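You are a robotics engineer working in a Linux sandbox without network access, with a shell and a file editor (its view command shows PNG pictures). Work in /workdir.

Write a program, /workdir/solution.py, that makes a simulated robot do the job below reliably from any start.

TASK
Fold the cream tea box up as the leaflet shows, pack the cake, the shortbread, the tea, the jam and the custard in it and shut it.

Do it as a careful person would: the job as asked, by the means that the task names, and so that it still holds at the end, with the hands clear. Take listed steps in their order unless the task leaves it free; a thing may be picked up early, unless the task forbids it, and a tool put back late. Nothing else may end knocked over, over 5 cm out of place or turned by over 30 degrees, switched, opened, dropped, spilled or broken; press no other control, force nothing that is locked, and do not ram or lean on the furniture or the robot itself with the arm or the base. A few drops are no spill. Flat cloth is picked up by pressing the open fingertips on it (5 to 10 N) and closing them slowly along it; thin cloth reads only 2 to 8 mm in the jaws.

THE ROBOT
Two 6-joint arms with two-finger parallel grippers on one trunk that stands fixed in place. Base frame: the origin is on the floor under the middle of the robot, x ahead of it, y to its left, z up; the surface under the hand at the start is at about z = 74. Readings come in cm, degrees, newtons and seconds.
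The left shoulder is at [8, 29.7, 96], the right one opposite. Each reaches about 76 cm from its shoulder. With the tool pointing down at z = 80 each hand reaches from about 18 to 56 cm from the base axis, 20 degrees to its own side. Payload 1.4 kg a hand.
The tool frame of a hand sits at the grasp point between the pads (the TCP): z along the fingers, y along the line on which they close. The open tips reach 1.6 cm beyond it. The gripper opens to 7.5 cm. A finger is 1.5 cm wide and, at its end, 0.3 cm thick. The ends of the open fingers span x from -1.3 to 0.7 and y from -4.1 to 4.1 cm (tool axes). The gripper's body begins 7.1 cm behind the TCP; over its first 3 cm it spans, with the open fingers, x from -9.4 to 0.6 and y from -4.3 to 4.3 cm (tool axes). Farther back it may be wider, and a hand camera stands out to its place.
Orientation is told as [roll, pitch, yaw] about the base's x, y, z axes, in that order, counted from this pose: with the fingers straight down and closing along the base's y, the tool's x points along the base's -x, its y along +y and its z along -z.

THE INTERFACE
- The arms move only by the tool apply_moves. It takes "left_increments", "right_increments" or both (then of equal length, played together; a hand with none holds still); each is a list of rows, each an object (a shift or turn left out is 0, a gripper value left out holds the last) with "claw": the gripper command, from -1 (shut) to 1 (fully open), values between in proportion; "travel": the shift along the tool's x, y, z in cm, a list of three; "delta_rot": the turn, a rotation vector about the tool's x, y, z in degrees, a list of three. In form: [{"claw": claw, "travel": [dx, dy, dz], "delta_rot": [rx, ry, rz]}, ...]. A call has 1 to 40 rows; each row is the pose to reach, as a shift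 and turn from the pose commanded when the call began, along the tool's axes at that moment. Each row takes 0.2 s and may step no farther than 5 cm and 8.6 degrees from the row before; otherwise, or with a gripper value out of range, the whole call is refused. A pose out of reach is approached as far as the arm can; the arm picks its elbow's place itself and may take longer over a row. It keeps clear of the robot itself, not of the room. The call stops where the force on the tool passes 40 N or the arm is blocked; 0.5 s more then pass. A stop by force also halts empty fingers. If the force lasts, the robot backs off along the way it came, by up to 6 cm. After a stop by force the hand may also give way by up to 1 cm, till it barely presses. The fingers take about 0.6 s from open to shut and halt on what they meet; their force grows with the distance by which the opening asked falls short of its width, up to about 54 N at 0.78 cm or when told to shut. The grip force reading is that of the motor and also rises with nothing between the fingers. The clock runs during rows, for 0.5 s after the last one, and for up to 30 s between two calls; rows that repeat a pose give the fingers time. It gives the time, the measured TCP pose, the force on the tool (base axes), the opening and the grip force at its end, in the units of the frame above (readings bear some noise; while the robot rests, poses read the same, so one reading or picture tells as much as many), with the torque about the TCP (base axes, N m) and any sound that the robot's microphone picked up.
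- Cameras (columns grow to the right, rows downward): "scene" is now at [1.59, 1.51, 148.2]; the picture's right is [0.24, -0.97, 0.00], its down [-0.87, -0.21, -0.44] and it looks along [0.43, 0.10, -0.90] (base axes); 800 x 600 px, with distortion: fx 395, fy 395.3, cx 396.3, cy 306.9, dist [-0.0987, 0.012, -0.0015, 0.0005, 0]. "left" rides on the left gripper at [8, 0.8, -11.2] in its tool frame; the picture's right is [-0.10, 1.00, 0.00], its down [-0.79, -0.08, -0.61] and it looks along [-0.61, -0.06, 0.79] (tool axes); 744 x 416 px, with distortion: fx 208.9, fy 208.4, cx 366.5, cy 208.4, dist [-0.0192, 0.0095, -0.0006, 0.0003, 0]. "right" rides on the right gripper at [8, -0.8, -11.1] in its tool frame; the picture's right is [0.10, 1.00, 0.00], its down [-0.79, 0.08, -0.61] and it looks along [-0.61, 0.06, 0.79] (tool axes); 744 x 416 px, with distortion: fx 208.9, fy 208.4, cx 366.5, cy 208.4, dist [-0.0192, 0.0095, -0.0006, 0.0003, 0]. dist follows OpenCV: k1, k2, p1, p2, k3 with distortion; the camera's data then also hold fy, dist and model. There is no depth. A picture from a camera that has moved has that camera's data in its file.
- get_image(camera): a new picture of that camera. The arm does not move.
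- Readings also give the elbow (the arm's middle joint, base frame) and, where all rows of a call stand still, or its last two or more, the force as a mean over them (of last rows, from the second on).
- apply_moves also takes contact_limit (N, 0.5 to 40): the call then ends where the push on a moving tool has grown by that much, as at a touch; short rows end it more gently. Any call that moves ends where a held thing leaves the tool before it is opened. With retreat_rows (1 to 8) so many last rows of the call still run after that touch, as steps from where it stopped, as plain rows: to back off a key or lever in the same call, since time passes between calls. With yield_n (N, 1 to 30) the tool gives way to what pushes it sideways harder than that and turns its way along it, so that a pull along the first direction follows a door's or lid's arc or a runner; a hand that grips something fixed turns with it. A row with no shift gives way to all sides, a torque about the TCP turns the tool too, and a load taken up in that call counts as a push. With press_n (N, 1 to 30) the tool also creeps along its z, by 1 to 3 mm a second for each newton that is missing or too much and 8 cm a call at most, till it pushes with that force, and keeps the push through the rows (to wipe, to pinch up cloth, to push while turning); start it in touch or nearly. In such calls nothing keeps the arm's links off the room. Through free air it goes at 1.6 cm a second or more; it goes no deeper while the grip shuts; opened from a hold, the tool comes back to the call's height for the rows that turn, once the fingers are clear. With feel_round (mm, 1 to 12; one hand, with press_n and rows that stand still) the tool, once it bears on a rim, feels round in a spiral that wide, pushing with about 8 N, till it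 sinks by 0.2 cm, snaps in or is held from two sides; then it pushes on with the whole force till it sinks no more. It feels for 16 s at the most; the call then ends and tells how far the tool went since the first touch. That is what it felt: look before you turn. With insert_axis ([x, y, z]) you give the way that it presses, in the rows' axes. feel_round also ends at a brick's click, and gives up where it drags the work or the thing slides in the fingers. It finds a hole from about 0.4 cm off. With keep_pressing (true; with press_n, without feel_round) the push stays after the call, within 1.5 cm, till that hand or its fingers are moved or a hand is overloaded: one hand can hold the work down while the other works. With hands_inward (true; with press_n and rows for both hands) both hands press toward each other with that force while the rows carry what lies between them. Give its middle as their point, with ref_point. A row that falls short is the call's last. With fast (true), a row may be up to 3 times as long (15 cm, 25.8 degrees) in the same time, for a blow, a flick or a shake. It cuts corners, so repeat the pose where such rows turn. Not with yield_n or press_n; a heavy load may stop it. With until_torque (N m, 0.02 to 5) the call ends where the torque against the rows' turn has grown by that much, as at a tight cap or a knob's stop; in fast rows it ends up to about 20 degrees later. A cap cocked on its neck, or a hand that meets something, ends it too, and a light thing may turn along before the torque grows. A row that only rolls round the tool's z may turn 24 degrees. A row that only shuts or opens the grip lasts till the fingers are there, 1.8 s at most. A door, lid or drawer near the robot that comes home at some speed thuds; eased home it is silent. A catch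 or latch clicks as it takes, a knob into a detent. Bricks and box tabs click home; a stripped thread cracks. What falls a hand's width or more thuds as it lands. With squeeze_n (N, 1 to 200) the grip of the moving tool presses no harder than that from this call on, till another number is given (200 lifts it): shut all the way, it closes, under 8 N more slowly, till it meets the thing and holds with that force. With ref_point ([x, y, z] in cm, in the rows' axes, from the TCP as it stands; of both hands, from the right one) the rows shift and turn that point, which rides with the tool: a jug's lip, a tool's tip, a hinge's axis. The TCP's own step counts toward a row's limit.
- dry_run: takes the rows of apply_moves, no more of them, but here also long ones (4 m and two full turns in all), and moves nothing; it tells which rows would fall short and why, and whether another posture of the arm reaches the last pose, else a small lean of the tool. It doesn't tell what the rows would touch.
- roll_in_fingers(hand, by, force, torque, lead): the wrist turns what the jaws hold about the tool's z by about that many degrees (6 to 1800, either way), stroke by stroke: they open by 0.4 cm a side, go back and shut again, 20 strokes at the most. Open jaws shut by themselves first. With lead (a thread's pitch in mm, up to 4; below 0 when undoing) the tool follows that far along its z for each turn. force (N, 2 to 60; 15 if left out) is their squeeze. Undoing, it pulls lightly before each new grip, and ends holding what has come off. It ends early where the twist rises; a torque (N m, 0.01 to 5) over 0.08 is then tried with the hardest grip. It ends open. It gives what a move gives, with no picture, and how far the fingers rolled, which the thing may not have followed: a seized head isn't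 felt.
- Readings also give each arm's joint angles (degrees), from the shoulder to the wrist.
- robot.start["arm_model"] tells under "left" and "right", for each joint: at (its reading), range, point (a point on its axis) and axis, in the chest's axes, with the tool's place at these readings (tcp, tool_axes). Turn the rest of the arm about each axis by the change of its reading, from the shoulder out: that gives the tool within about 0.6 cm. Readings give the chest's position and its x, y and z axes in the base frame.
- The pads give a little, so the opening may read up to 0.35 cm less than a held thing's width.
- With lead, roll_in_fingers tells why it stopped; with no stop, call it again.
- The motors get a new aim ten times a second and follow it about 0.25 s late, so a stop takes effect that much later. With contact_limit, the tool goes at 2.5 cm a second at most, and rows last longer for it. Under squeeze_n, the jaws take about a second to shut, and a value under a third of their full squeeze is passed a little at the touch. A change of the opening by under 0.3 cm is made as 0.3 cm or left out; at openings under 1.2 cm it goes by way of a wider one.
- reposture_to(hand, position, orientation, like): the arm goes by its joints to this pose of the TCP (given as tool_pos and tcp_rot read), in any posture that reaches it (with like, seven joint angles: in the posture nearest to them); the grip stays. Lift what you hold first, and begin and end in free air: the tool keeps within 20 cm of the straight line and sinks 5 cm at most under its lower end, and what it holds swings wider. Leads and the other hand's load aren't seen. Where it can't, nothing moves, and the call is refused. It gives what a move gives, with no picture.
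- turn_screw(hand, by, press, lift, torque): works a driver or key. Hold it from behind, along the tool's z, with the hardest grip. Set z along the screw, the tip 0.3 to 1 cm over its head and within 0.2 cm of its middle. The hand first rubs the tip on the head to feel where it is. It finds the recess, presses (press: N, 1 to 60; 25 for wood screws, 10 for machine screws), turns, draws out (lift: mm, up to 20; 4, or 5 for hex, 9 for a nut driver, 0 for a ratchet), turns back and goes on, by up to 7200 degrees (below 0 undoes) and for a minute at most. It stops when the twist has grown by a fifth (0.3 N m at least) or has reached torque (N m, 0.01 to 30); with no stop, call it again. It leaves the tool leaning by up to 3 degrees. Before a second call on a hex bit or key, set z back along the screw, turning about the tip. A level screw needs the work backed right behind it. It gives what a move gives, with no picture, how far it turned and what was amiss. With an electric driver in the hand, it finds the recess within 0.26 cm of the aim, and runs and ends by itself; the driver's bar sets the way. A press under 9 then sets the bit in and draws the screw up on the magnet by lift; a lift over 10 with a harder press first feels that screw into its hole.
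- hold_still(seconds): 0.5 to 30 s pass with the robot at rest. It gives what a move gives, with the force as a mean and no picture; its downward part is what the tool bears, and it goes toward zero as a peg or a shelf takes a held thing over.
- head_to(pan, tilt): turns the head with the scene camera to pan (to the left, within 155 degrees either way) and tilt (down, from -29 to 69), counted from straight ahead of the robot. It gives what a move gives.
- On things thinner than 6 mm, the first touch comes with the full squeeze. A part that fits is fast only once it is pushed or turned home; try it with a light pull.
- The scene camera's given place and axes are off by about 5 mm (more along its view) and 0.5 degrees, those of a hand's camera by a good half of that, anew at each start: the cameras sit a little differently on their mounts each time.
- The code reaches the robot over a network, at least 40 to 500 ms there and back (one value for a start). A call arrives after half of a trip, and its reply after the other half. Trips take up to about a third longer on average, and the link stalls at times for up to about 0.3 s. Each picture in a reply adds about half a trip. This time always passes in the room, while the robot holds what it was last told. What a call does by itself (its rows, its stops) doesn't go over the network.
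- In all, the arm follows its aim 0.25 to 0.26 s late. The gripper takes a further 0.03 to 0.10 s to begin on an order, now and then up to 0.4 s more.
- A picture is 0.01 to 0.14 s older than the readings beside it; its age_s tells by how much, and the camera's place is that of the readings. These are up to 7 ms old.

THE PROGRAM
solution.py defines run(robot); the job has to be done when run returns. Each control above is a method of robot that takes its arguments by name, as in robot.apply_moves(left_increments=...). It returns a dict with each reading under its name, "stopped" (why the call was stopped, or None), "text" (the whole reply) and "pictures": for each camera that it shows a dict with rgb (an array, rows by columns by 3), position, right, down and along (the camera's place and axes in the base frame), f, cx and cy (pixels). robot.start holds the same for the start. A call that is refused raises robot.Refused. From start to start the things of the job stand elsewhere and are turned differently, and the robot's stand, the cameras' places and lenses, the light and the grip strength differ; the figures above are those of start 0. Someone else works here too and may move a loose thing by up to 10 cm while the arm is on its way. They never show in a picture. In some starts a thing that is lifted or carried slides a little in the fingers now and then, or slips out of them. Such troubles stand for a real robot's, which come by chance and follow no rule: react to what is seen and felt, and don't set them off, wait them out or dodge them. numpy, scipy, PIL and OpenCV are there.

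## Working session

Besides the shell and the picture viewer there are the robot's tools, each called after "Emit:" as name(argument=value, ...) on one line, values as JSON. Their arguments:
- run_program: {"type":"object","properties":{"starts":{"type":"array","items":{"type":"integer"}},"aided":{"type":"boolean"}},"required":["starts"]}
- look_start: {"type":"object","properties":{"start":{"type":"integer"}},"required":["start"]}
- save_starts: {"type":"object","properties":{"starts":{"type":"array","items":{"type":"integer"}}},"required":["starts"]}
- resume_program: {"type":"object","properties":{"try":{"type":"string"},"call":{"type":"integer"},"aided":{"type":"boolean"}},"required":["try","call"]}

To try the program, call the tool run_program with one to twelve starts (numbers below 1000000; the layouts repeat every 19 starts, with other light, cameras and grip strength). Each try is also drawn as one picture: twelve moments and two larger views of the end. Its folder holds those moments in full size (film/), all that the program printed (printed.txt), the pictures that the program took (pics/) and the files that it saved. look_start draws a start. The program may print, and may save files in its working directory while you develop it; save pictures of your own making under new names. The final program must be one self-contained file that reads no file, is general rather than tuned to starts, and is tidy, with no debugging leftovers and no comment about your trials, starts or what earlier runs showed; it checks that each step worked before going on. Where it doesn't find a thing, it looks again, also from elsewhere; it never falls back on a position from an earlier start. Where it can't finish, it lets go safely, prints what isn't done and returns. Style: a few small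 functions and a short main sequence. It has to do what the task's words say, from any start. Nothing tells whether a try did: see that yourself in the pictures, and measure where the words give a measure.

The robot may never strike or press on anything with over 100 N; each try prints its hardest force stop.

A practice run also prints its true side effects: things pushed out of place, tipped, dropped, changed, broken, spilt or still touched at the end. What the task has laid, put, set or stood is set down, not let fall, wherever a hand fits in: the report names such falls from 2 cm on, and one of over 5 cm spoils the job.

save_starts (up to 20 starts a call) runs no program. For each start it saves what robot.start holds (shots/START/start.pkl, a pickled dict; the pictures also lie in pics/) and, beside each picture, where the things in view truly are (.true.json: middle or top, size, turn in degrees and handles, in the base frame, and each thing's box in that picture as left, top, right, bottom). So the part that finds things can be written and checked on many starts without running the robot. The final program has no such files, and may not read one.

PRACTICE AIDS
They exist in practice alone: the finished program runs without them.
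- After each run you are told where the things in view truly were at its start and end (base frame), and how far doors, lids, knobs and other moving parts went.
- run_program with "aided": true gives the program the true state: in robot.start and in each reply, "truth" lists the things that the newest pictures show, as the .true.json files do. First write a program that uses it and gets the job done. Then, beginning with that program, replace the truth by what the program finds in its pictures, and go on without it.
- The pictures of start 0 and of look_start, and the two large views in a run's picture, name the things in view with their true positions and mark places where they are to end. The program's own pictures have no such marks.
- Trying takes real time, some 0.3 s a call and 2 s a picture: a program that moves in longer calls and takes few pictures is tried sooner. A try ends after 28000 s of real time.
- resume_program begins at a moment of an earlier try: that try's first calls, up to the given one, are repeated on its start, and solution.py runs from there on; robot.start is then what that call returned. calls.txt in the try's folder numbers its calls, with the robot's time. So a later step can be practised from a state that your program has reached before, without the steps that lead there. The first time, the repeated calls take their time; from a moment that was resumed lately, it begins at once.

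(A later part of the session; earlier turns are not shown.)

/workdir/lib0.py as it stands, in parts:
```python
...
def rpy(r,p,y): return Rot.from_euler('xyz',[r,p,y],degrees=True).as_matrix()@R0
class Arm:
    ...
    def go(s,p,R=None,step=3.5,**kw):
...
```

View /workdir/runs/002_start6/film.png

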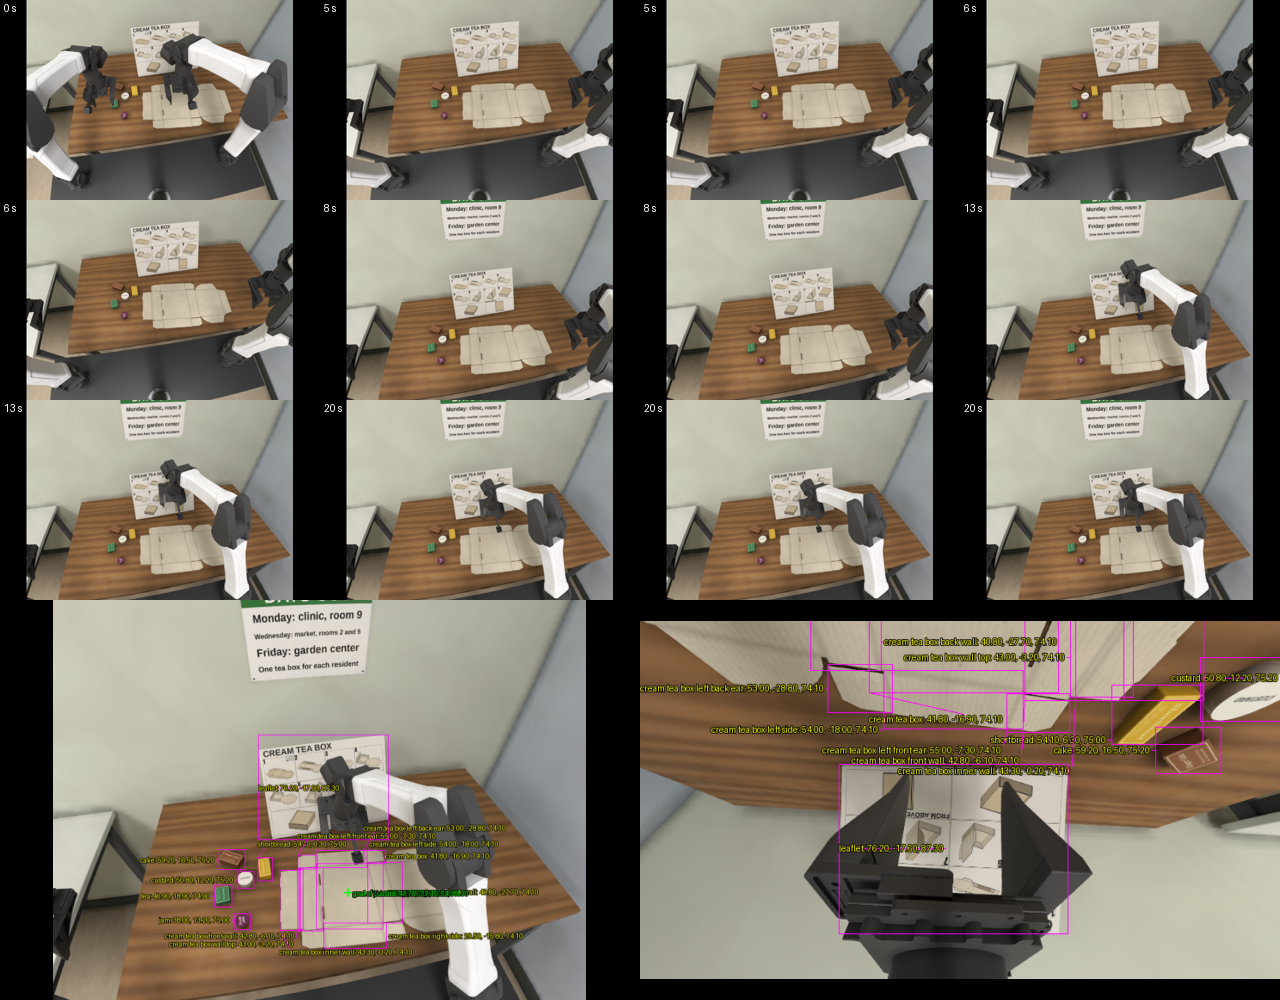

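```bash
cd /workdir && python3 -c "
from PIL import Image
a=Image.open('runs/002_start6/pics/004_scene.png')
a.crop((300,50,540,240)).resize((1440,1140),Image.LANCZOS).save('v/a.png')
a.crop((330,230,630,400)).resize((1500,850),Image.LANCZOS).save('v/b.png')
"
```

```text
(no output)
```

View /workdir/v/a.png

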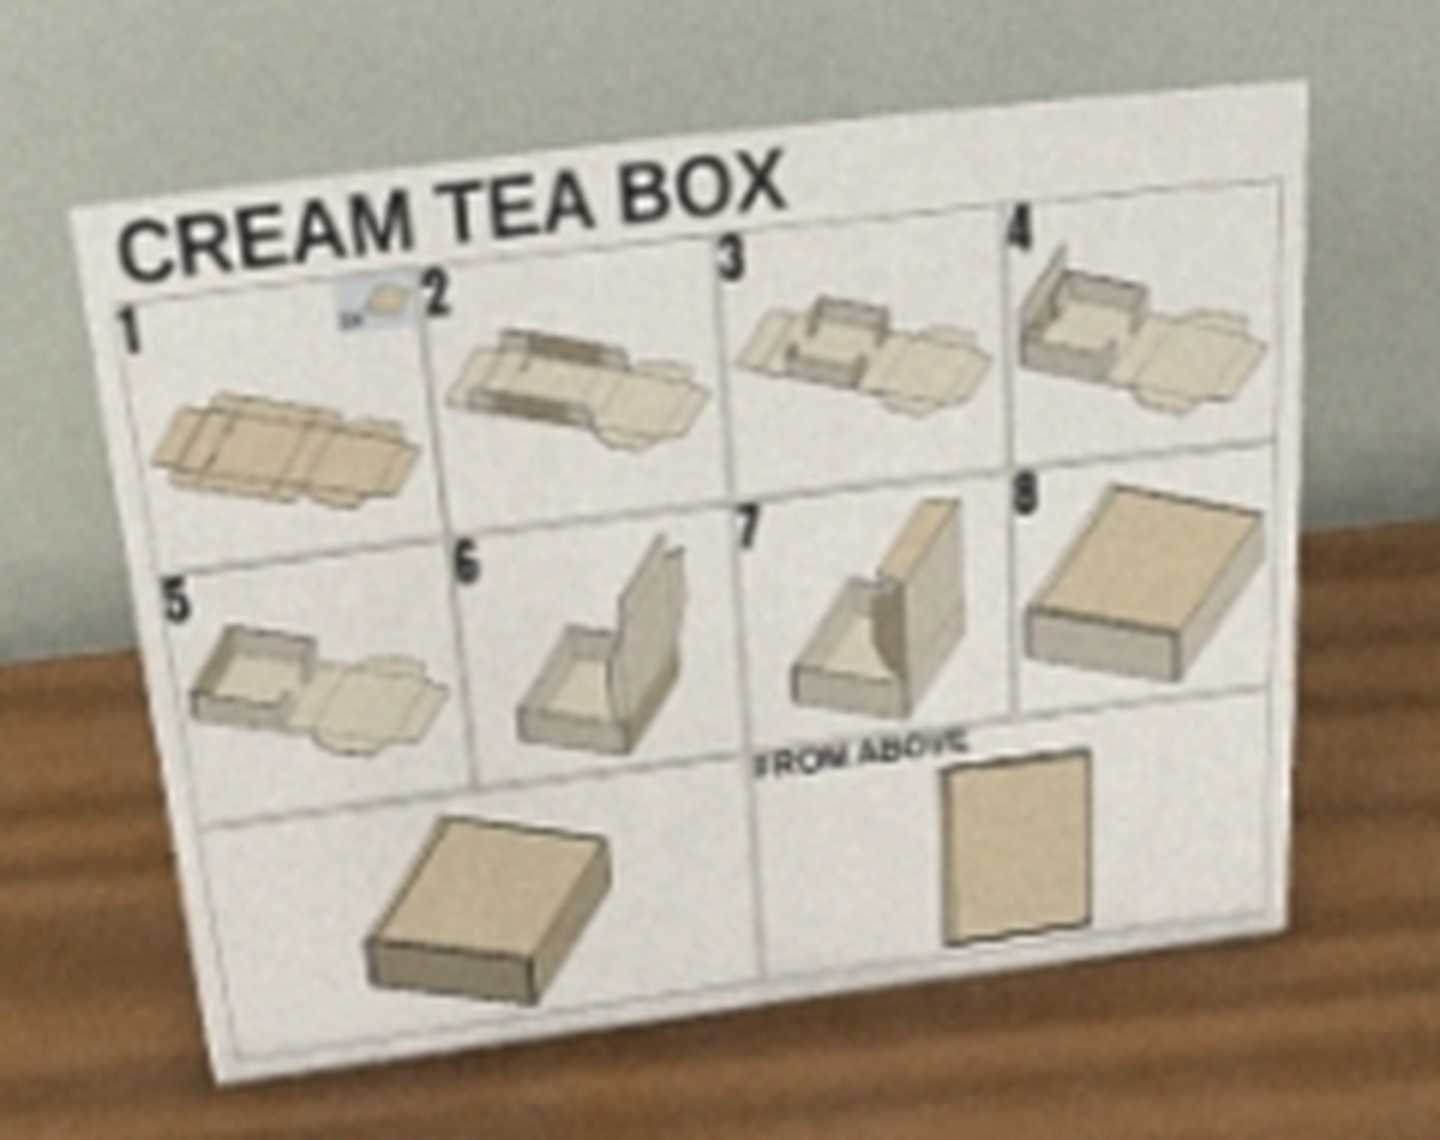

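View /workdir/v/b.png

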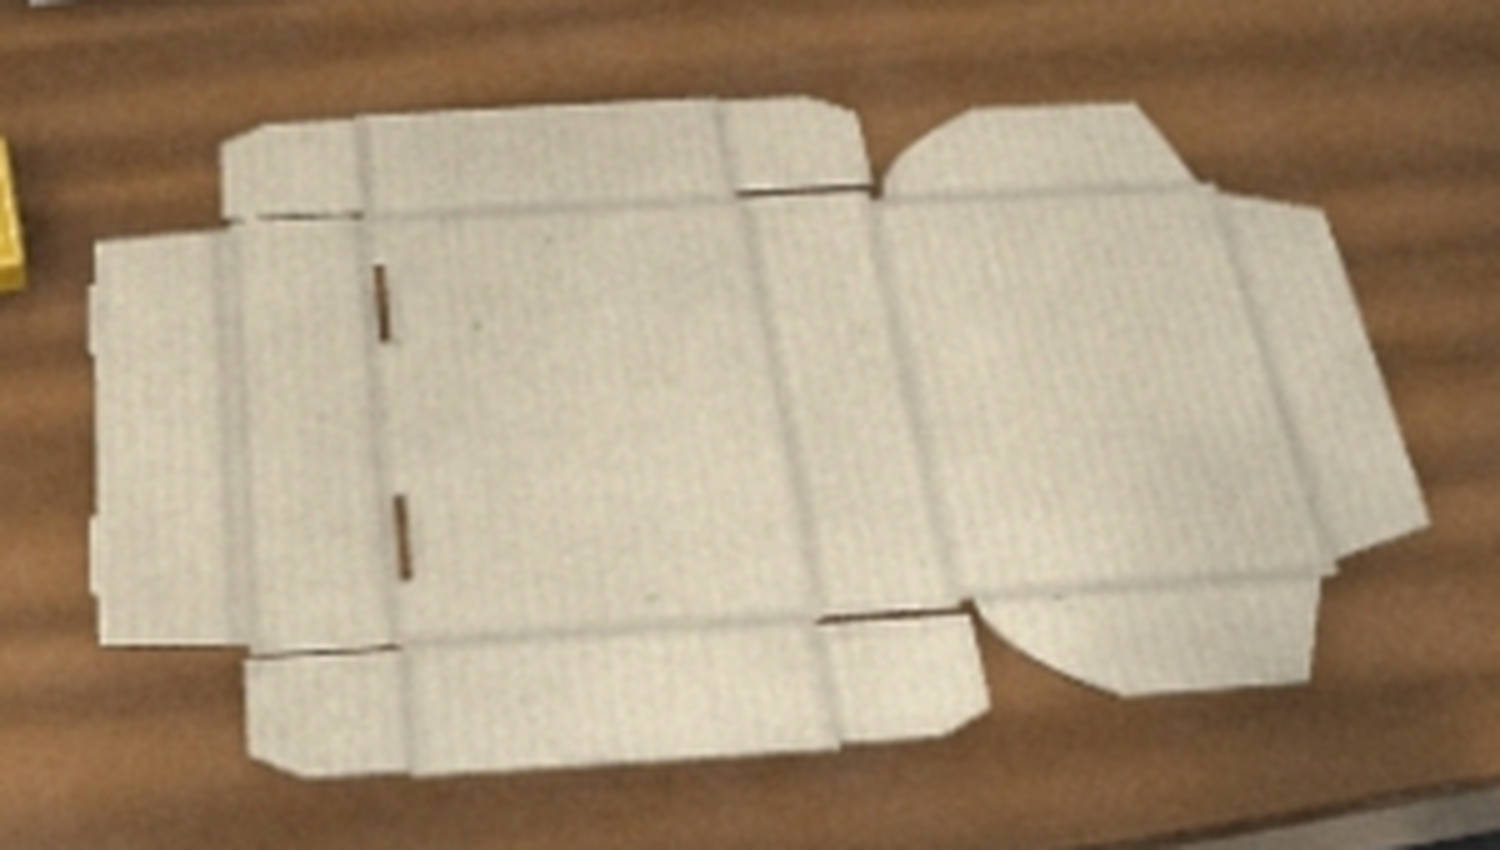

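```bash
cd /workdir && python3 -c "
import numpy,scipy,cv2,PIL;print(numpy.__version__,scipy.__version__,cv2.__version__,PIL.__version__)
try:
    import matplotlib; print('mpl')
except Exception as e: print(e)
"; which gcc g++ cc ffmpeg; cat lib0.py > solution.py; cat >> solution.py <<'EOF'
def run(robot):
    L=Arm(robot,'left');R=Arm(robot,'right')
    r=L.go([25,45,100],rpy(0,0,0))
    for p in ([62,-11,96],[62,-23,96],[62,-23,89],[62,-11,89]):
        R.go(p,rpy(0,-60,0))
        robot.get_image(camera='right')
    R.go([45,-17,100],rpy(0,0,0))
    for p,pi in (([40,-5,84],15),([40,-22,84],15),([40,-40,84],15),([34,-40,84],20),([34,-22,84],20),([34,-5,84],20)):
        R.go(p,rpy(0,pi,0))
        robot.get_image(camera='right')
    # gripper views
    R.go([36,-12,100],rpy(0,0,0))
    L.go([38,2,108],rpy(-60,0,0)@Rot.from_euler('z',90,degrees=True).as_matrix())
    robot.get_image(camera='left');robot.get_image(camera='scene')
    R.go([36,-12,100],rpy(0,0,90))
    robot.get_image(camera='left');robot.get_image(camera='scene')
    R.go([30,0,118],rpy(80,0,0)@Rot.from_euler('z',0,degrees=True).as_matrix()) if 0 else None
    L.go([25,45,100],rpy(0,0,0))
    robot.head_to(pan=0,tilt=60)
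    R.go([20,0,115],rpy(0,0,90)@Rot.from_euler('y',-60,degrees=True).as_matrix())
    robot.get_image(camera='scene')
EOF
```

```text
2.3.5 1.16.1 4.12.0 12.3.0
No module named 'matplotlib'which: no gcc in (/usr/local/sbin:/usr/local/bin:/usr/sbin:/usr/bin:/sbin:/bin)
which: no g++ in (/usr/local/sbin:/usr/local/bin:/usr/sbin:/usr/bin:/sbin:/bin)
which: no cc in (/usr/local/sbin:/usr/local/bin:/usr/sbin:/usr/bin:/sbin:/bin)
which: no ffmpeg in (/usr/local/sbin:/usr/local/bin:/usr/sbin:/usr/bin:/sbin:/bin)
```

Emit:
run_program(starts=[6])

```text
start 6: the program ran to its end; ended at 49 s after 33 calls; force stops 0; side effects: none; picture: runs/003_start6/film.png
truly, at the start (base frame, cm): cream tea box middle [41.8, -16.9, 74.1], turned 175.0 degrees; cake middle [59.2, 16.5, 75.2], turned -120.0 degrees; cream tea box inside top [41.7, -17.1, 74.3], turned 175.0 degrees; shortbread middle [54.1, 6.3, 75.0], turned 3.0 degrees; tea middle [46.9, 18.9, 74.9], turned -174.0 degrees; jam middle [38.0, 13.2, 75.0], turned 6.0 degrees; custard middle [50.8, 12.2, 75.2], turned -87.0 degrees; cream tea box right side middle [29.5, -15.8, 74.1], turned to 0.0 degrees (shut 90.0, open 0.0); cream tea box right front ear middle [30.5, -5.1, 74.1], turned to -0.0 degrees (shut 90.0, open 0.0); cream tea box right back ear middle [28.5, -26.5, 74.1], turned to 0.0 degrees (shut 90.0, open 0.0); cream tea box front wall middle [42.8, -6.1, 74.1], turned to -0.0 degrees (shut 90.0, open 0.0); cream tea box wall top middle [43.0, -3.2, 74.1], turned to -0.0 degrees (shut 90.0, open 0.0); cream tea box back wall middle [40.8, -27.7, 74.1], turned to -0.0 degrees (shut 90.0, open 0.0); cream tea box inner wall middle [43.3, -0.2, 74.1], turned to -0.0 degrees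 (shut 90.0, open 0.0); cream tea box right lid wing middle [28.6, -37.3, 74.1], turned to 0.0 degrees (shut 90.0, open 0.0); cream tea box left side middle [54.0, -18.0, 74.1], turned to 0.0 degrees (shut 90.0, open 0.0)
truly, at the end (base frame, cm): cream tea box middle [41.8, -16.9, 74.1], turned 175.0 degrees; cake middle [59.2, 16.5, 75.2], turned -120.0 degrees; shortbread middle [54.1, 6.3, 75.0], turned 3.0 degrees; tea middle [46.9, 18.9, 74.9], turned -174.0 degrees; jam middle [38.0, 13.2, 75.0], turned 6.0 degrees; custard middle [50.8, 12.2, 75.2], turned -87.0 degrees; cream tea box right front ear middle [30.5, -5.1, 74.1], turned to -0.0 degrees (shut 90.0, open 0.0); cream tea box right side middle [29.5, -15.8, 74.1], turned to 0.0 degrees (shut 90.0, open 0.0); cream tea box inner wall middle [43.3, -0.2, 74.1], turned to -0.0 degrees (shut 90.0, open 0.0)
truly, parts that move: cream tea box right side turns from 90 (shut) to 0 (open) degrees: 0 at the start, 0 to 0 on the way, 0 at the end; cream tea box right front ear turns from 90 (shut) to 0 (open) degrees: -0 at the start, -0 to -0 on the way, -0 at the end; cream tea box right back ear turns from 90 (shut) to 0 (open) degrees: 0 at the start, 0 to 0 on the way, 0 at the end; cream tea box front wall turns from 90 (shut) to 0 (open) degrees: -0 at the start, -0 to -0 on the way, -0 at the end; cream tea box wall top turns from 90 (shut) to 0 (open) degrees: -0 at the start, -0 to -0 on the way, -0 at the end; cream tea box back wall turns from 90 (shut) to 0 (open) degrees: -0 at the start, -0 to -0 on the way, -0 at the end; cream tea box inner wall turns from 90 (shut) to 0 (open) degrees: -0 at the start, -0 to -0 on the way, -0 at the end; cream tea box right lid wing turns from 90 (shut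) to 0 (open) degrees: 0 at the start, 0 to 0 on the way, 0 at the end
left cmd [ 25.  45. 100.] read [24.98, 45.04, 100.02] [1.0, -0.4, 1.7] [-3.3, -3.0, -2.9] None
right cmd [ 62. -11.  96.] read [60.59, -10.84, 94.94] [0.3, -57.0, 0.2] [-7.3, -3.2, -2.1] None
right cmd [ 62. -23.  96.] read [62.12, -23.14, 94.57] [-0.2, -58.3, -1.5] [7.0, 0.9, -0.8] None
right cmd [ 62. -23.  89.] read [61.54, -23.0, 89.14] [0.1, -58.5, -0.8] [-0.8, -0.1, 0.5] None
right cmd [ 62. -11.  89.] read [61.96, -10.71, 90.03] [1.1, -61.3, 0.7] [-6.0, -3.1, 0.8] None
right cmd [ 45. -17. 100.] read [47.83, -16.06, 99.23] [0.1, -11.1, 0.5] [-7.4, -2.0, -4.4] None
right cmd [40. -5. 84.] read [44.38, -4.52, 82.34] [-0.2, 6.4, 0.8] [-8.9, -4.4, 0.0] None
right cmd [ 40. -22.  84.] read [43.86, -21.13, 81.13] [-0.4, 9.2, -1.6] [7.3, -0.2, -1.9] None
right cmd [ 40. -40.  84.] read [44.46, -39.11, 82.03] [0.1, 6.6, -1.5] [-5.6, 0.5, -0.1] None
right cmd [ 34. -40.  84.] read [37.84, -38.7, 80.65] [0.9, 14.5, -0.4] [4.5, 0.4, -0.8] None
right cmd [ 34. -22.  84.] read [37.91, -21.47, 80.77] [-0.2, 12.7, 1.5] [-2.4, -0.8, -0.6] None
right cmd [34. -5. 84.] read [39.06, -4.07, 81.61] [1.2, 10.0, 1.7] [-6.3, -3.7, -0.1] None
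right cmd [ 36. -12. 100.] read [38.35, -10.52, 97.09] [1.2, -7.5, -0.4] [2.5, 2.3, 1.3] None
left cmd [ 38.   2. 108.] read [37.81, 2.69, 107.64] [-3.0, -58.5, -85.9] [-5.0, 1.7, -3.6] None
right cmd [ 36. -12. 100.] read [38.03, -11.3, 96.73] [-6.3, 0.1, 87.7] [4.3, 2.7, 1.5] None
left cmd [ 25.  45. 100.] read [24.84, 44.33, 99.83] [-1.2, 0.0, -1.3] [-2.6, -2.1, -3.2] None
right cmd [ 20.   0. 115.] read [20.31, 0.17, 109.74] [-15.6, -57.1, 103.8] [1.9, 1.7, 3.1] None
```

```bash
cd /workdir && cat > sheet.py <<'EOF'
import sys,glob
from PIL import Image,ImageDraw
def sheet(files,out,cols=2,scale=1,rot=False):
    ims=[Image.open(f).convert('RGB') for f in files]
    if rot: ims=[i.rotate(180) if i.width==744 else i for i in ims]
    ims=[i.resize((int(i.width*scale),int(i.height*scale)),Image.LANCZOS) for i in ims]
    w=max(i.width for i in ims);h=max(i.height for i in ims)
    W=Image.new('RGB',(w*cols,h*((len(ims)+cols-1)//cols)))
    d=ImageDraw.Draw(W)
    for k,(i,f) in enumerate(zip(ims,files)):
        W.paste(i,((k%cols)*w,(k//cols)*h)); d.text(((k%cols)*w+3,(k//cols)*h+3),f.split('/')[-1],fill=(255,0,0))
    W.save(out)
if __name__=='__main__':
    sheet(sys.argv[4:],'v/'+sys.argv[1]+'.png',int(sys.argv[2]),float(sys.argv[3]),True)
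EOF
ls runs/003_start6/pics/*.png | tr '\n' ' '; P=runs/003_start6/pics; python3 sheet.py a 2 1.2 $(ls $P/*right.png | sed -n 2,5p);  python3 sheet.py b 2 1 $(ls $P/*right.png | sed -n 6,11p); python3 sheet.py c 2 1 $(ls $P/*left.png | sed -n 2,3p) $(ls $P/*scene.png | sed -n 2,4p)
```

```text
runs/003_start6/pics/000_left.png runs/003_start6/pics/000_right.png runs/003_start6/pics/000_scene.png runs/003_start6/pics/004_right.png runs/003_start6/pics/006_right.png runs/003_start6/pics/008_right.png runs/003_start6/pics/011_right.png runs/003_start6/pics/015_right.png runs/003_start6/pics/017_right.png runs/003_start6/pics/019_right.png runs/003_start6/pics/022_right.png runs/003_start6/pics/024_right.png runs/003_start6/pics/027_right.png runs/003_start6/pics/031_left.png runs/003_start6/pics/032_scene.png runs/003_start6/pics/034_left.png runs/003_start6/pics/035_scene.png runs/003_start6/pics/040_scene.png 
```

View /workdir/v/a.png

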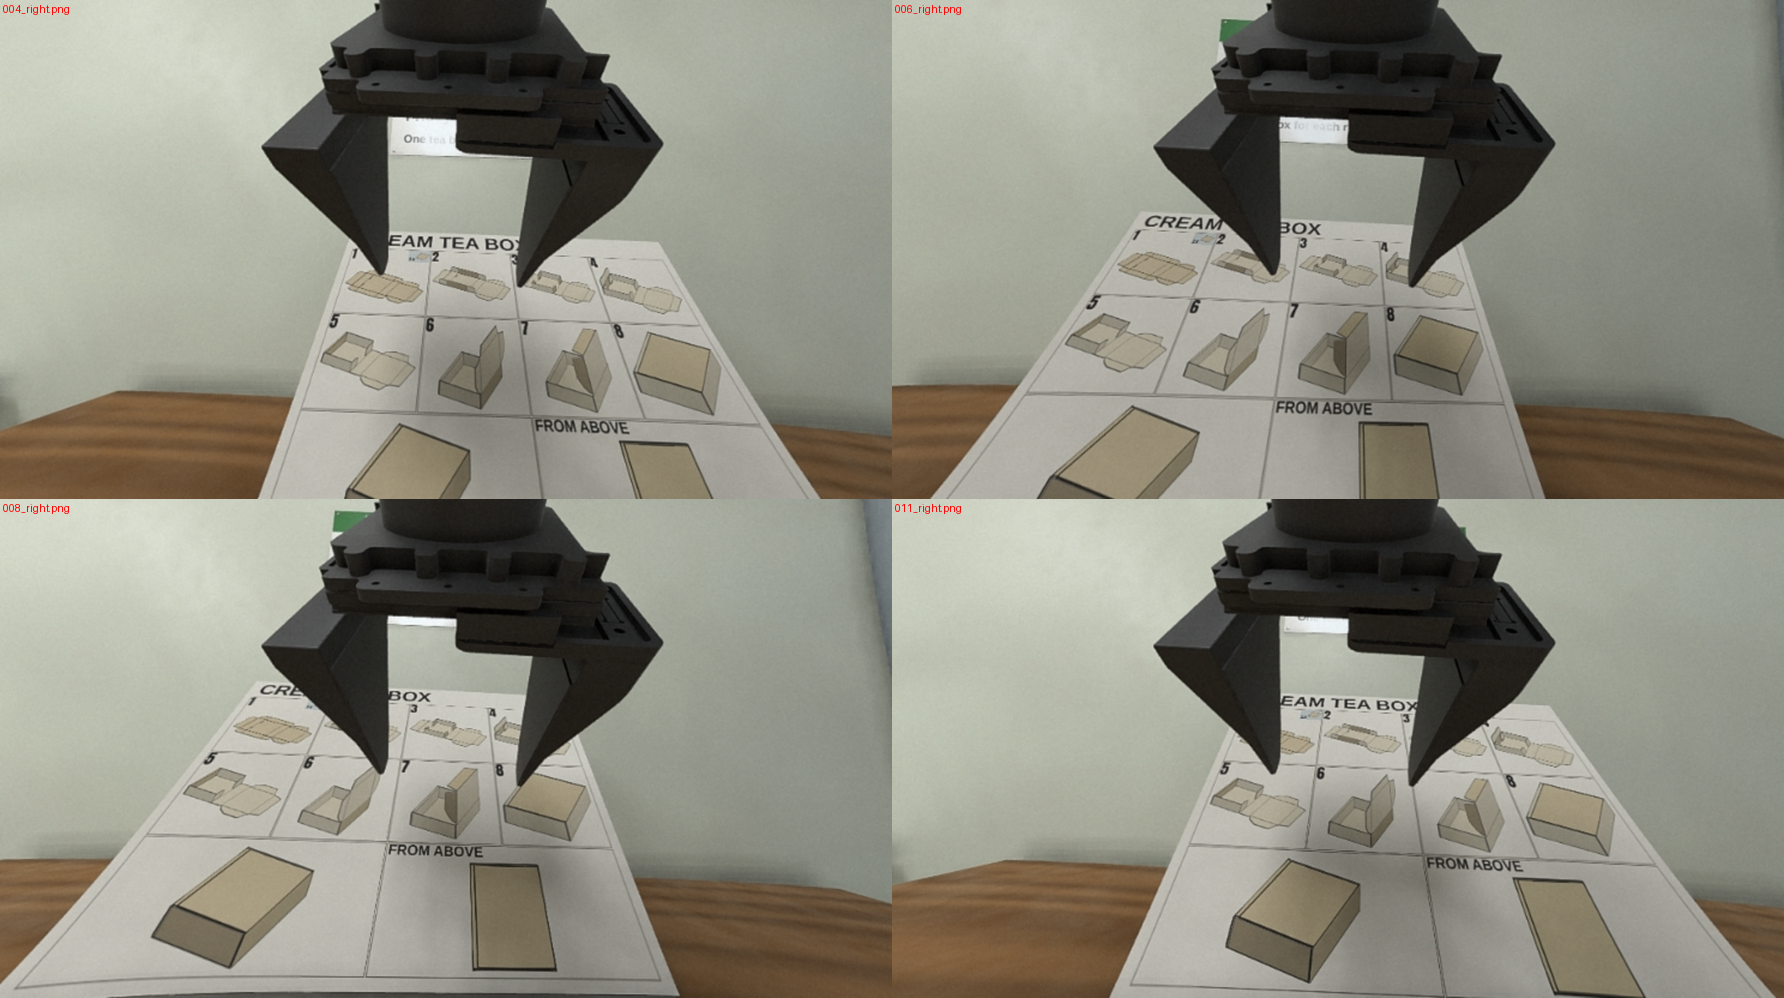

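View /workdir/v/b.png

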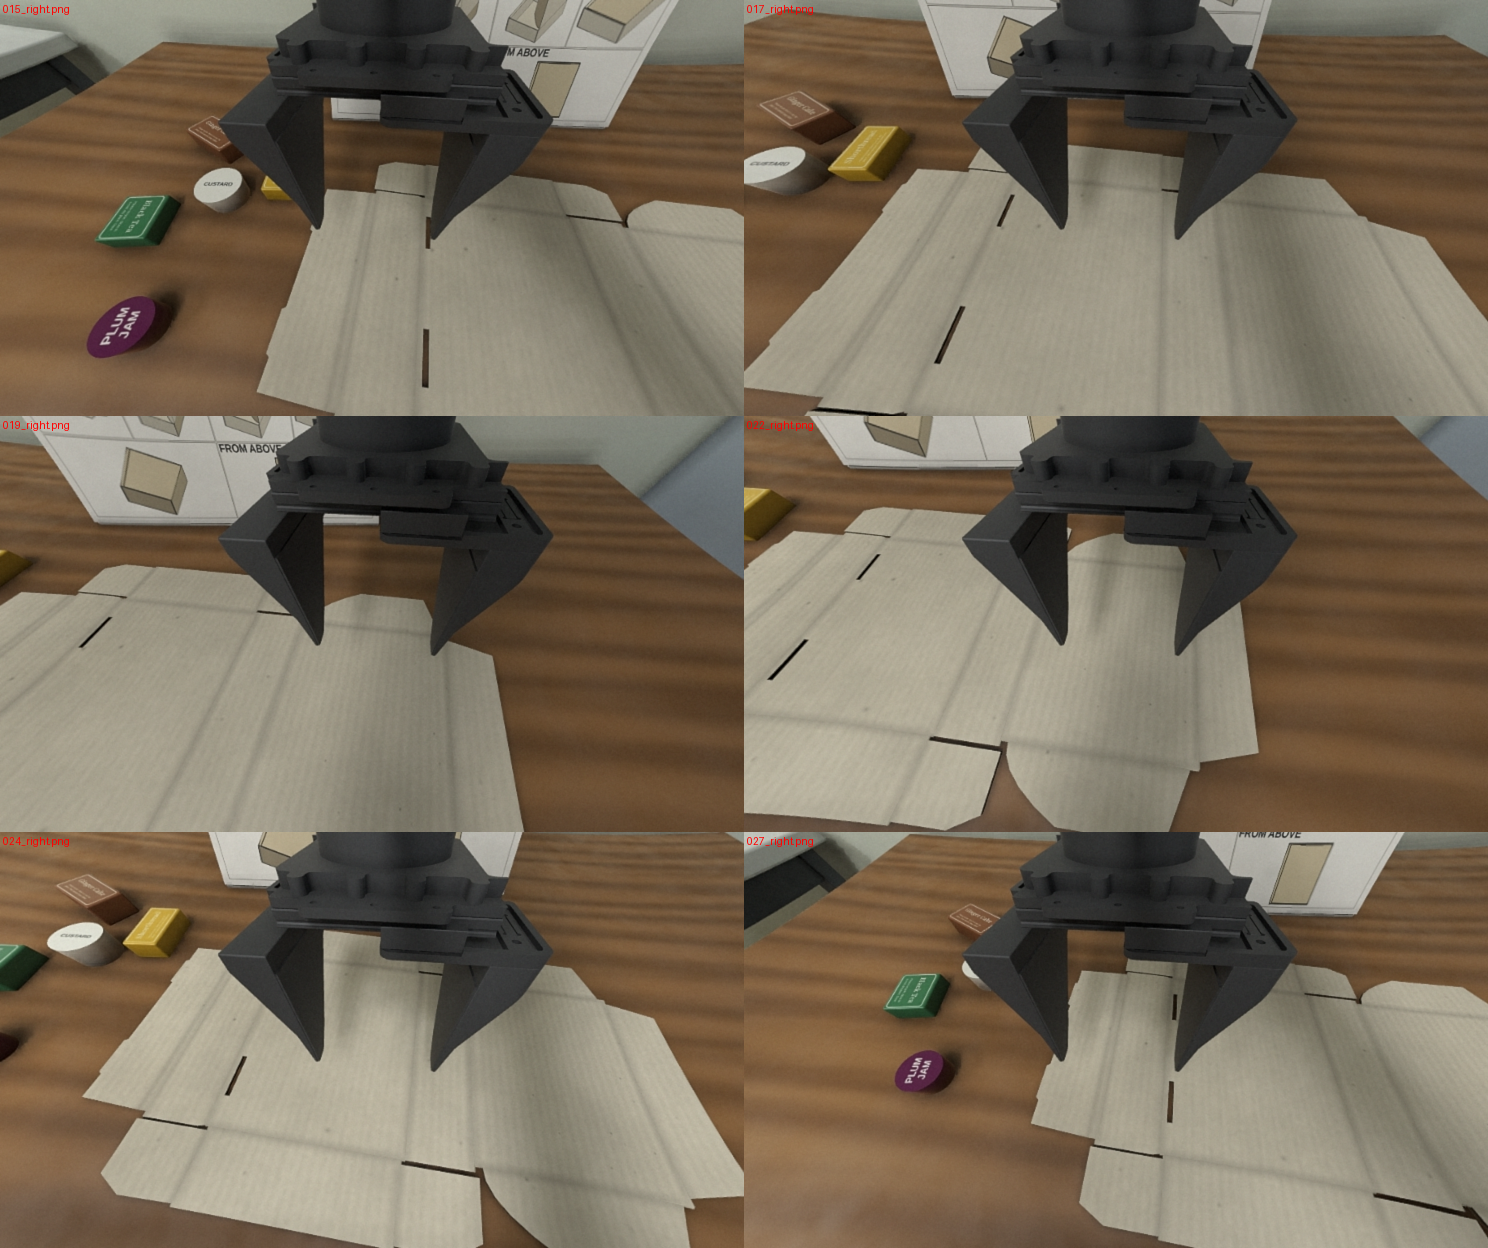

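View /workdir/v/c.png

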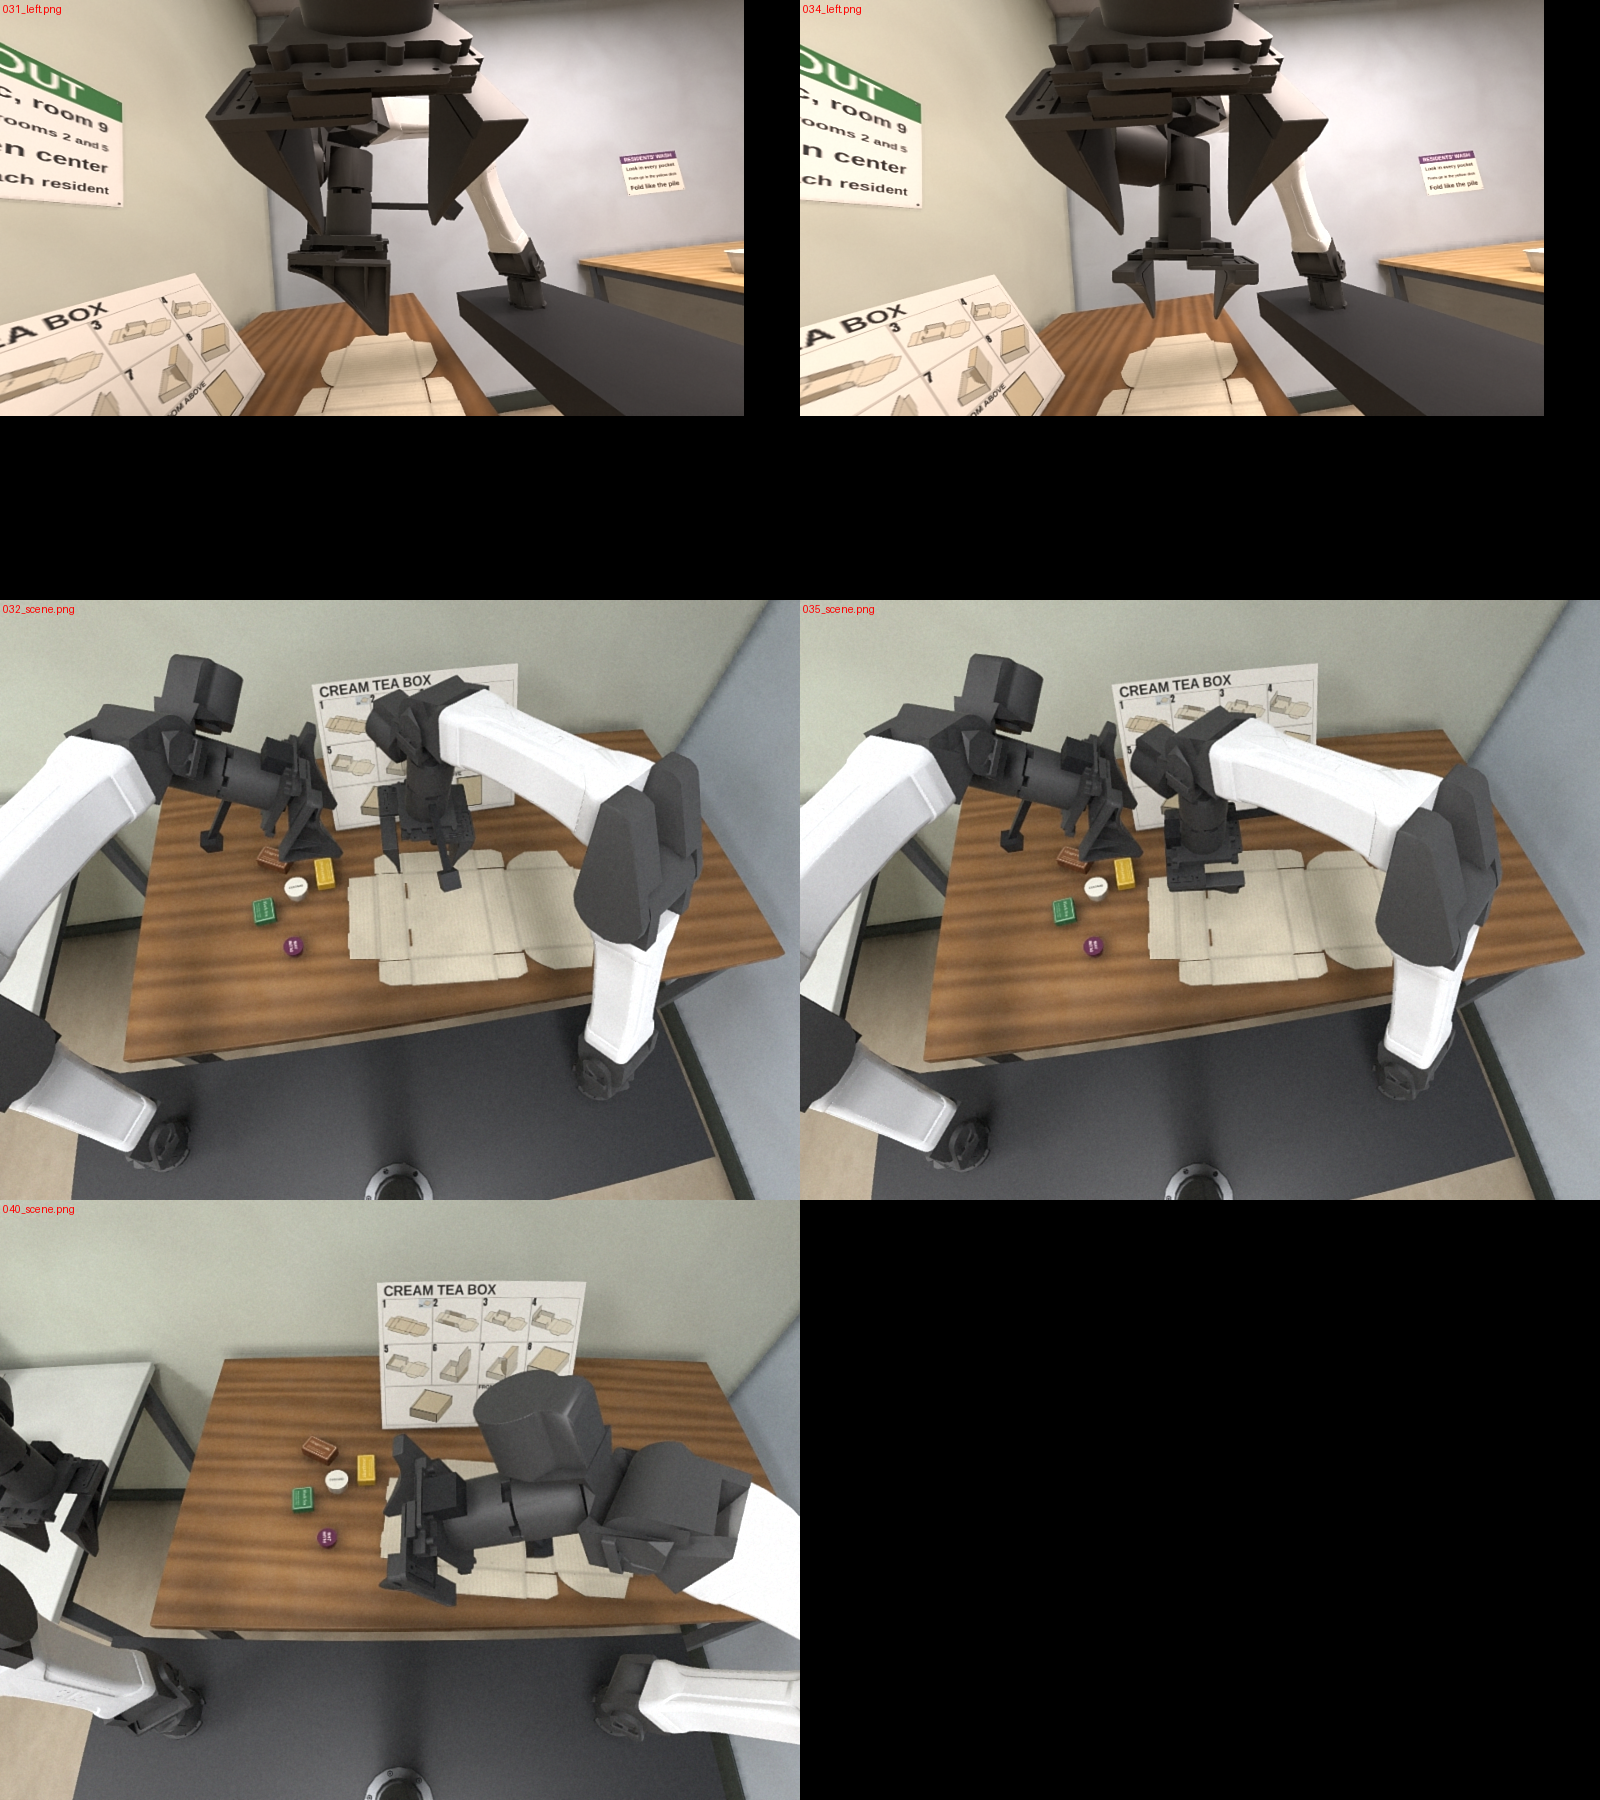

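```bash
cd /workdir && python3 -c "
from PIL import Image,ImageEnhance
P='runs/003_start6/pics/'
a=Image.open(P+'031_left.png').rotate(180).crop((270,170,470,350)).resize((800,720),Image.LANCZOS).point(lambda v:min(255,int(255*(v/255)**.6)))
b=Image.open(P+'034_left.png').rotate(180).crop((290,170,490,350)).resize((800,720),Image.LANCZOS).point(lambda v:min(255,int(255*(v/255)**.6)))
W=Image.new('RGB',(1600,720));W.paste(a,(0,0));W.paste(b,(800,0));W.save('v/a.png')
"; cat runs/003_start6/pics/031_left.json
```

```text
{"position": [38.26, 16.43, 106.68], "right": [0.9975, -0.0348, 0.0623], "down": [-0.0577, 0.118, 0.9913], "along": [-0.0419, -0.9924, 0.1157], "f": 208.9, "cx": 366.5, "cy": 208.4, "fy": 208.4, "dist": [-0.0192, 0.0095, -0.0006, 0.0003, 0], "model": "radial", "age_s": 0.038}
```

View /workdir/v/a.png

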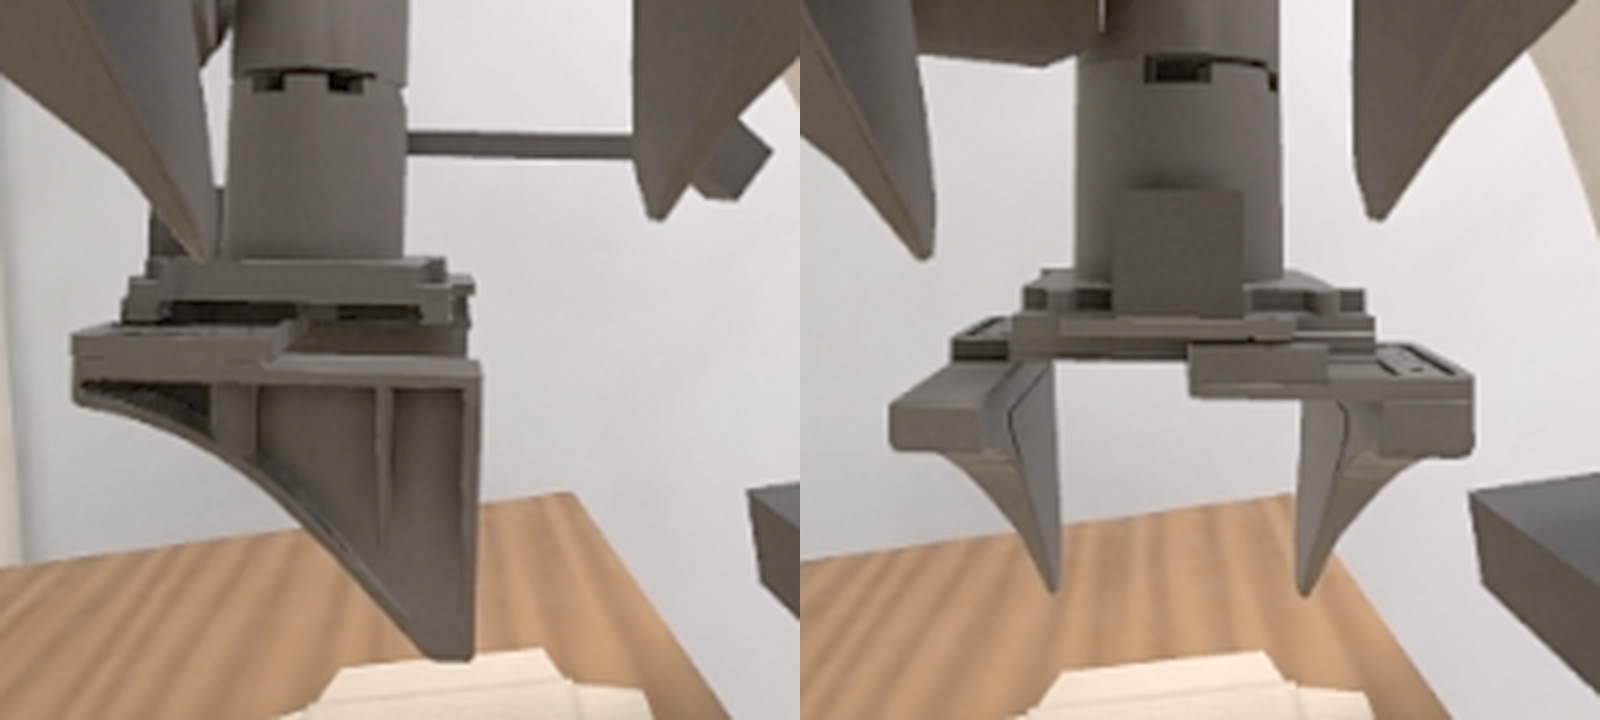

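```bash
cd /workdir && cat > geo0.py <<'EOF'
import json,numpy as np,collections
acc=collections.defaultdict(list)
for n in range(19):
    T={}
    for c in ['scene','left','right']:
        for t in json.load(open(f'shots/{n}/pics/000_{c}.true.json'))['things']: T[t['name']]=t
    b=T['cream tea box']; c=np.array(b['centre']); th=np.radians(b['yaw']-180)
    # refine the turn from symmetric parts
    def loc(p,th): 
        d=np.array(p)-c; return np.array([np.cos(th)*d[0]+np.sin(th)*d[1],-np.sin(th)*d[0]+np.cos(th)*d[1],p[2]])
    e=[]
    for k in ['wall top','inner wall','front wall','back wall','lid','lid flap']:
        if 'cream tea box '+k in T:
            q=loc(T['cream tea box '+k]['centre'],th); e.append((q[0]*q[1],q[1]**2))
    e=np.array(e); th-=e[:,0].sum()/e[:,1].sum()
    for k,t in T.items():
        if k.startswith('cream tea box '):
            for f in ['centre','pivot','top']:
                if f in t: acc[k[14:],f].append(loc(t[f],th))
            if 'handles' in t: acc[k[14:],'handle'].append(loc(t['handles'][0],th))
    if 'leaflet' in T: print(n,T['leaflet'],loc(T['leaflet']['centre'],th).round(1))
for k in sorted(acc): print(k,np.mean(acc[k],0).round(2),np.std(acc[k],0).round(2),len(acc[k]))
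EOF
python3 geo0.py
```

```text
('back wall', 'centre') [ 2.000e-02 -1.082e+01  7.410e+01] [0.04 0.04 0.  ] 19
('back wall', 'pivot') [ 1.00e-02 -8.16e+00  7.41e+01] [0.05 0.04 0.  ] 19
('front wall', 'centre') [1.000e-02 1.083e+01 7.410e+01] [0.03 0.04 0.  ] 19
('front wall', 'pivot') [ 0.    8.17 74.1 ] [0.04 0.04 0.  ] 19
('inner wall', 'centre') [-0.   16.76 74.1 ] [0.02 0.04 0.  ] 18
('inner wall', 'handle') [1.000e-02 1.857e+01 7.410e+01] [0.03 0.04 0.  ] 18
('inner wall', 'pivot') [ 0.   14.13 74.1 ] [0.04 0.03 0.  ] 18
('inside', 'top') [ 0.   -0.17 74.3 ] [0.05 0.04 0.  ] 19
('left back ear', 'centre') [ 12.35 -10.82  74.1 ] [0. 0. 0.] 1
('left back ear', 'handle') [ 11.29 -13.05  74.1 ] [0. 0. 0.] 1
('left back ear', 'pivot') [12.44 -7.89 74.1 ] [0. 0. 0.] 1
('left front ear', 'centre') [12.3  10.75 74.1 ] [0.03 0.05 0.  ] 13
('left front ear', 'handle') [11.25 13.02 74.1 ] [0.04 0.04 0.  ] 13
('left front ear', 'pivot') [12.38  7.83 74.1 ] [0.04 0.03 0.  ] 13
('left side', 'centre') [12.32 -0.   74.1 ] [0.04 0.02 0.  ] 16
('left side', 'pivot') [ 9.66 -0.   74.1 ] [0.04 0.03 0.  ] 16
('lid', 'centre') [ 1.000e-02 -2.113e+01  7.410e+01] [0.03 0.04 0.  ] 4
('lid', 'pivot') [ 1.000e-02 -1.345e+01  7.410e+01] [0.03 0.01 0.  ] 4
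('lid flap', 'centre') [ -0.   -30.97  74.1 ] [0. 0. 0.] 1
('lid flap', 'handle') [ 4.000e-02 -3.248e+01  7.410e+01] [0. 0. 0.] 1
('lid flap', 'pivot') [ 3.000e-02 -2.876e+01  7.410e+01] [0. 0. 0.] 1
('right back ear', 'centre') [-12.29 -10.75  74.1 ] [0.05 0.05 0.  ] 18
('right back ear', 'handle') [-11.87 -13.02  74.1 ] [0.05 0.04 0.  ] 18
('right back ear', 'pivot') [-12.38  -7.82  74.1 ] [0.04 0.04 0.  ] 18
('right front ear', 'centre') [-12.3   10.73  74.1 ] [0.03 0.05 0.  ] 18
('right front ear', 'handle') [-11.88  13.01  74.1 ] [0.03 0.04 0.  ] 18
('right front ear', 'pivot') [-12.37   7.81  74.1 ] [0.03 0.04 0.  ] 18
('right lid wing', 'centre') [-11.25 -21.46  74.1 ] [0.04 0.04 0.  ] 7
('right lid wing', 'handle') [-12.93 -22.71  74.1 ] [0.05 0.04 0.  ] 7
('right lid wing', 'pivot') [ -9.19 -21.12  74.1 ] [0.05 0.03 0.  ] 7
('right side', 'centre') [-12.3  -0.   74.1] [0.04 0.04 0.  ] 18
('right side', 'pivot') [-9.65  0.   74.1 ] [0.03 0.04 0.  ] 18
('wall top', 'centre') [1.000e-02 1.381e+01 7.410e+01] [0.03 0.04 0.  ] 19
('wall top', 'pivot') [ 0.   13.46 74.1 ] [0.04 0.04 0.  ] 19
```

```bash
cd /workdir && cat > dv.py <<'EOF'
import json,numpy as np,cv2
from PIL import Image
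def load(path):
    c=json.load(open(path.replace('.png','.json')))
    c={k:(np.array(v) if isinstance(v,list) else v) for k,v in c.items()}
    c['rgb']=np.array(Image.open(path).convert('RGB')); return c
def proj(c,P):
    R=np.array([c['right'],c['down'],c['along']]); q=(P-c['position'])@R.T
    x=q[...,0]/q[...,2];y=q[...,1]/q[...,2];k1,k2,p1,p2,k3=c['dist'];r=x*x+y*y
    s=1+k1*r+k2*r*r+k3*r**3
    return np.stack([c['f']*(x*s+2*p1*x*y+p2*(r+2*x*x))+c['cx'],c['fy']*(y*s+p1*(r+2*y*y)+2*p2*x*y)+c['cy']],-1)
def rect(c,o,th,ppc=25,X=(17,-17),Y=(22,-36),z=74.28):
    xs=X[0]-np.arange(int((X[0]-X[1])*ppc))/ppc; ys=Y[0]-np.arange(int((Y[0]-Y[1])*ppc))/ppc
    yy,xx=np.meshgrid(ys,xs);t=np.radians(th)
    P=np.stack([o[0]+np.cos(t)*xx-np.sin(t)*yy,o[1]+np.sin(t)*xx+np.cos(t)*yy,np.full_like(xx,z)],-1)
    uv=proj(c,P).astype(np.float32)
    return cv2.remap(c['rgb'],uv[...,0],uv[...,1],cv2.INTER_CUBIC)
EOF
python3 -c "
from dv import *
im=rect(load('runs/002_start6/pics/004_scene.png'),(41.8,-16.9),-5.2,28)
for x in range(-15,16,5): 
    cv2.line(im,(0,(17-x)*28),(2000,(17-x)*28),(0,0,255),1); cv2.putText(im,str(x),(0,(17-x)*28),0,.5,(255,255,0))
for y in range(-35,21,5): 
    cv2.line(im,((22-y)*28,0),((22-y)*28,2000),(0,0,255),1); cv2.putText(im,str(y),((22-y)*28,14),0,.5,(255,255,0))
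Image.fromarray(im).save('v/a.png')"
```

```text
(no output)
```

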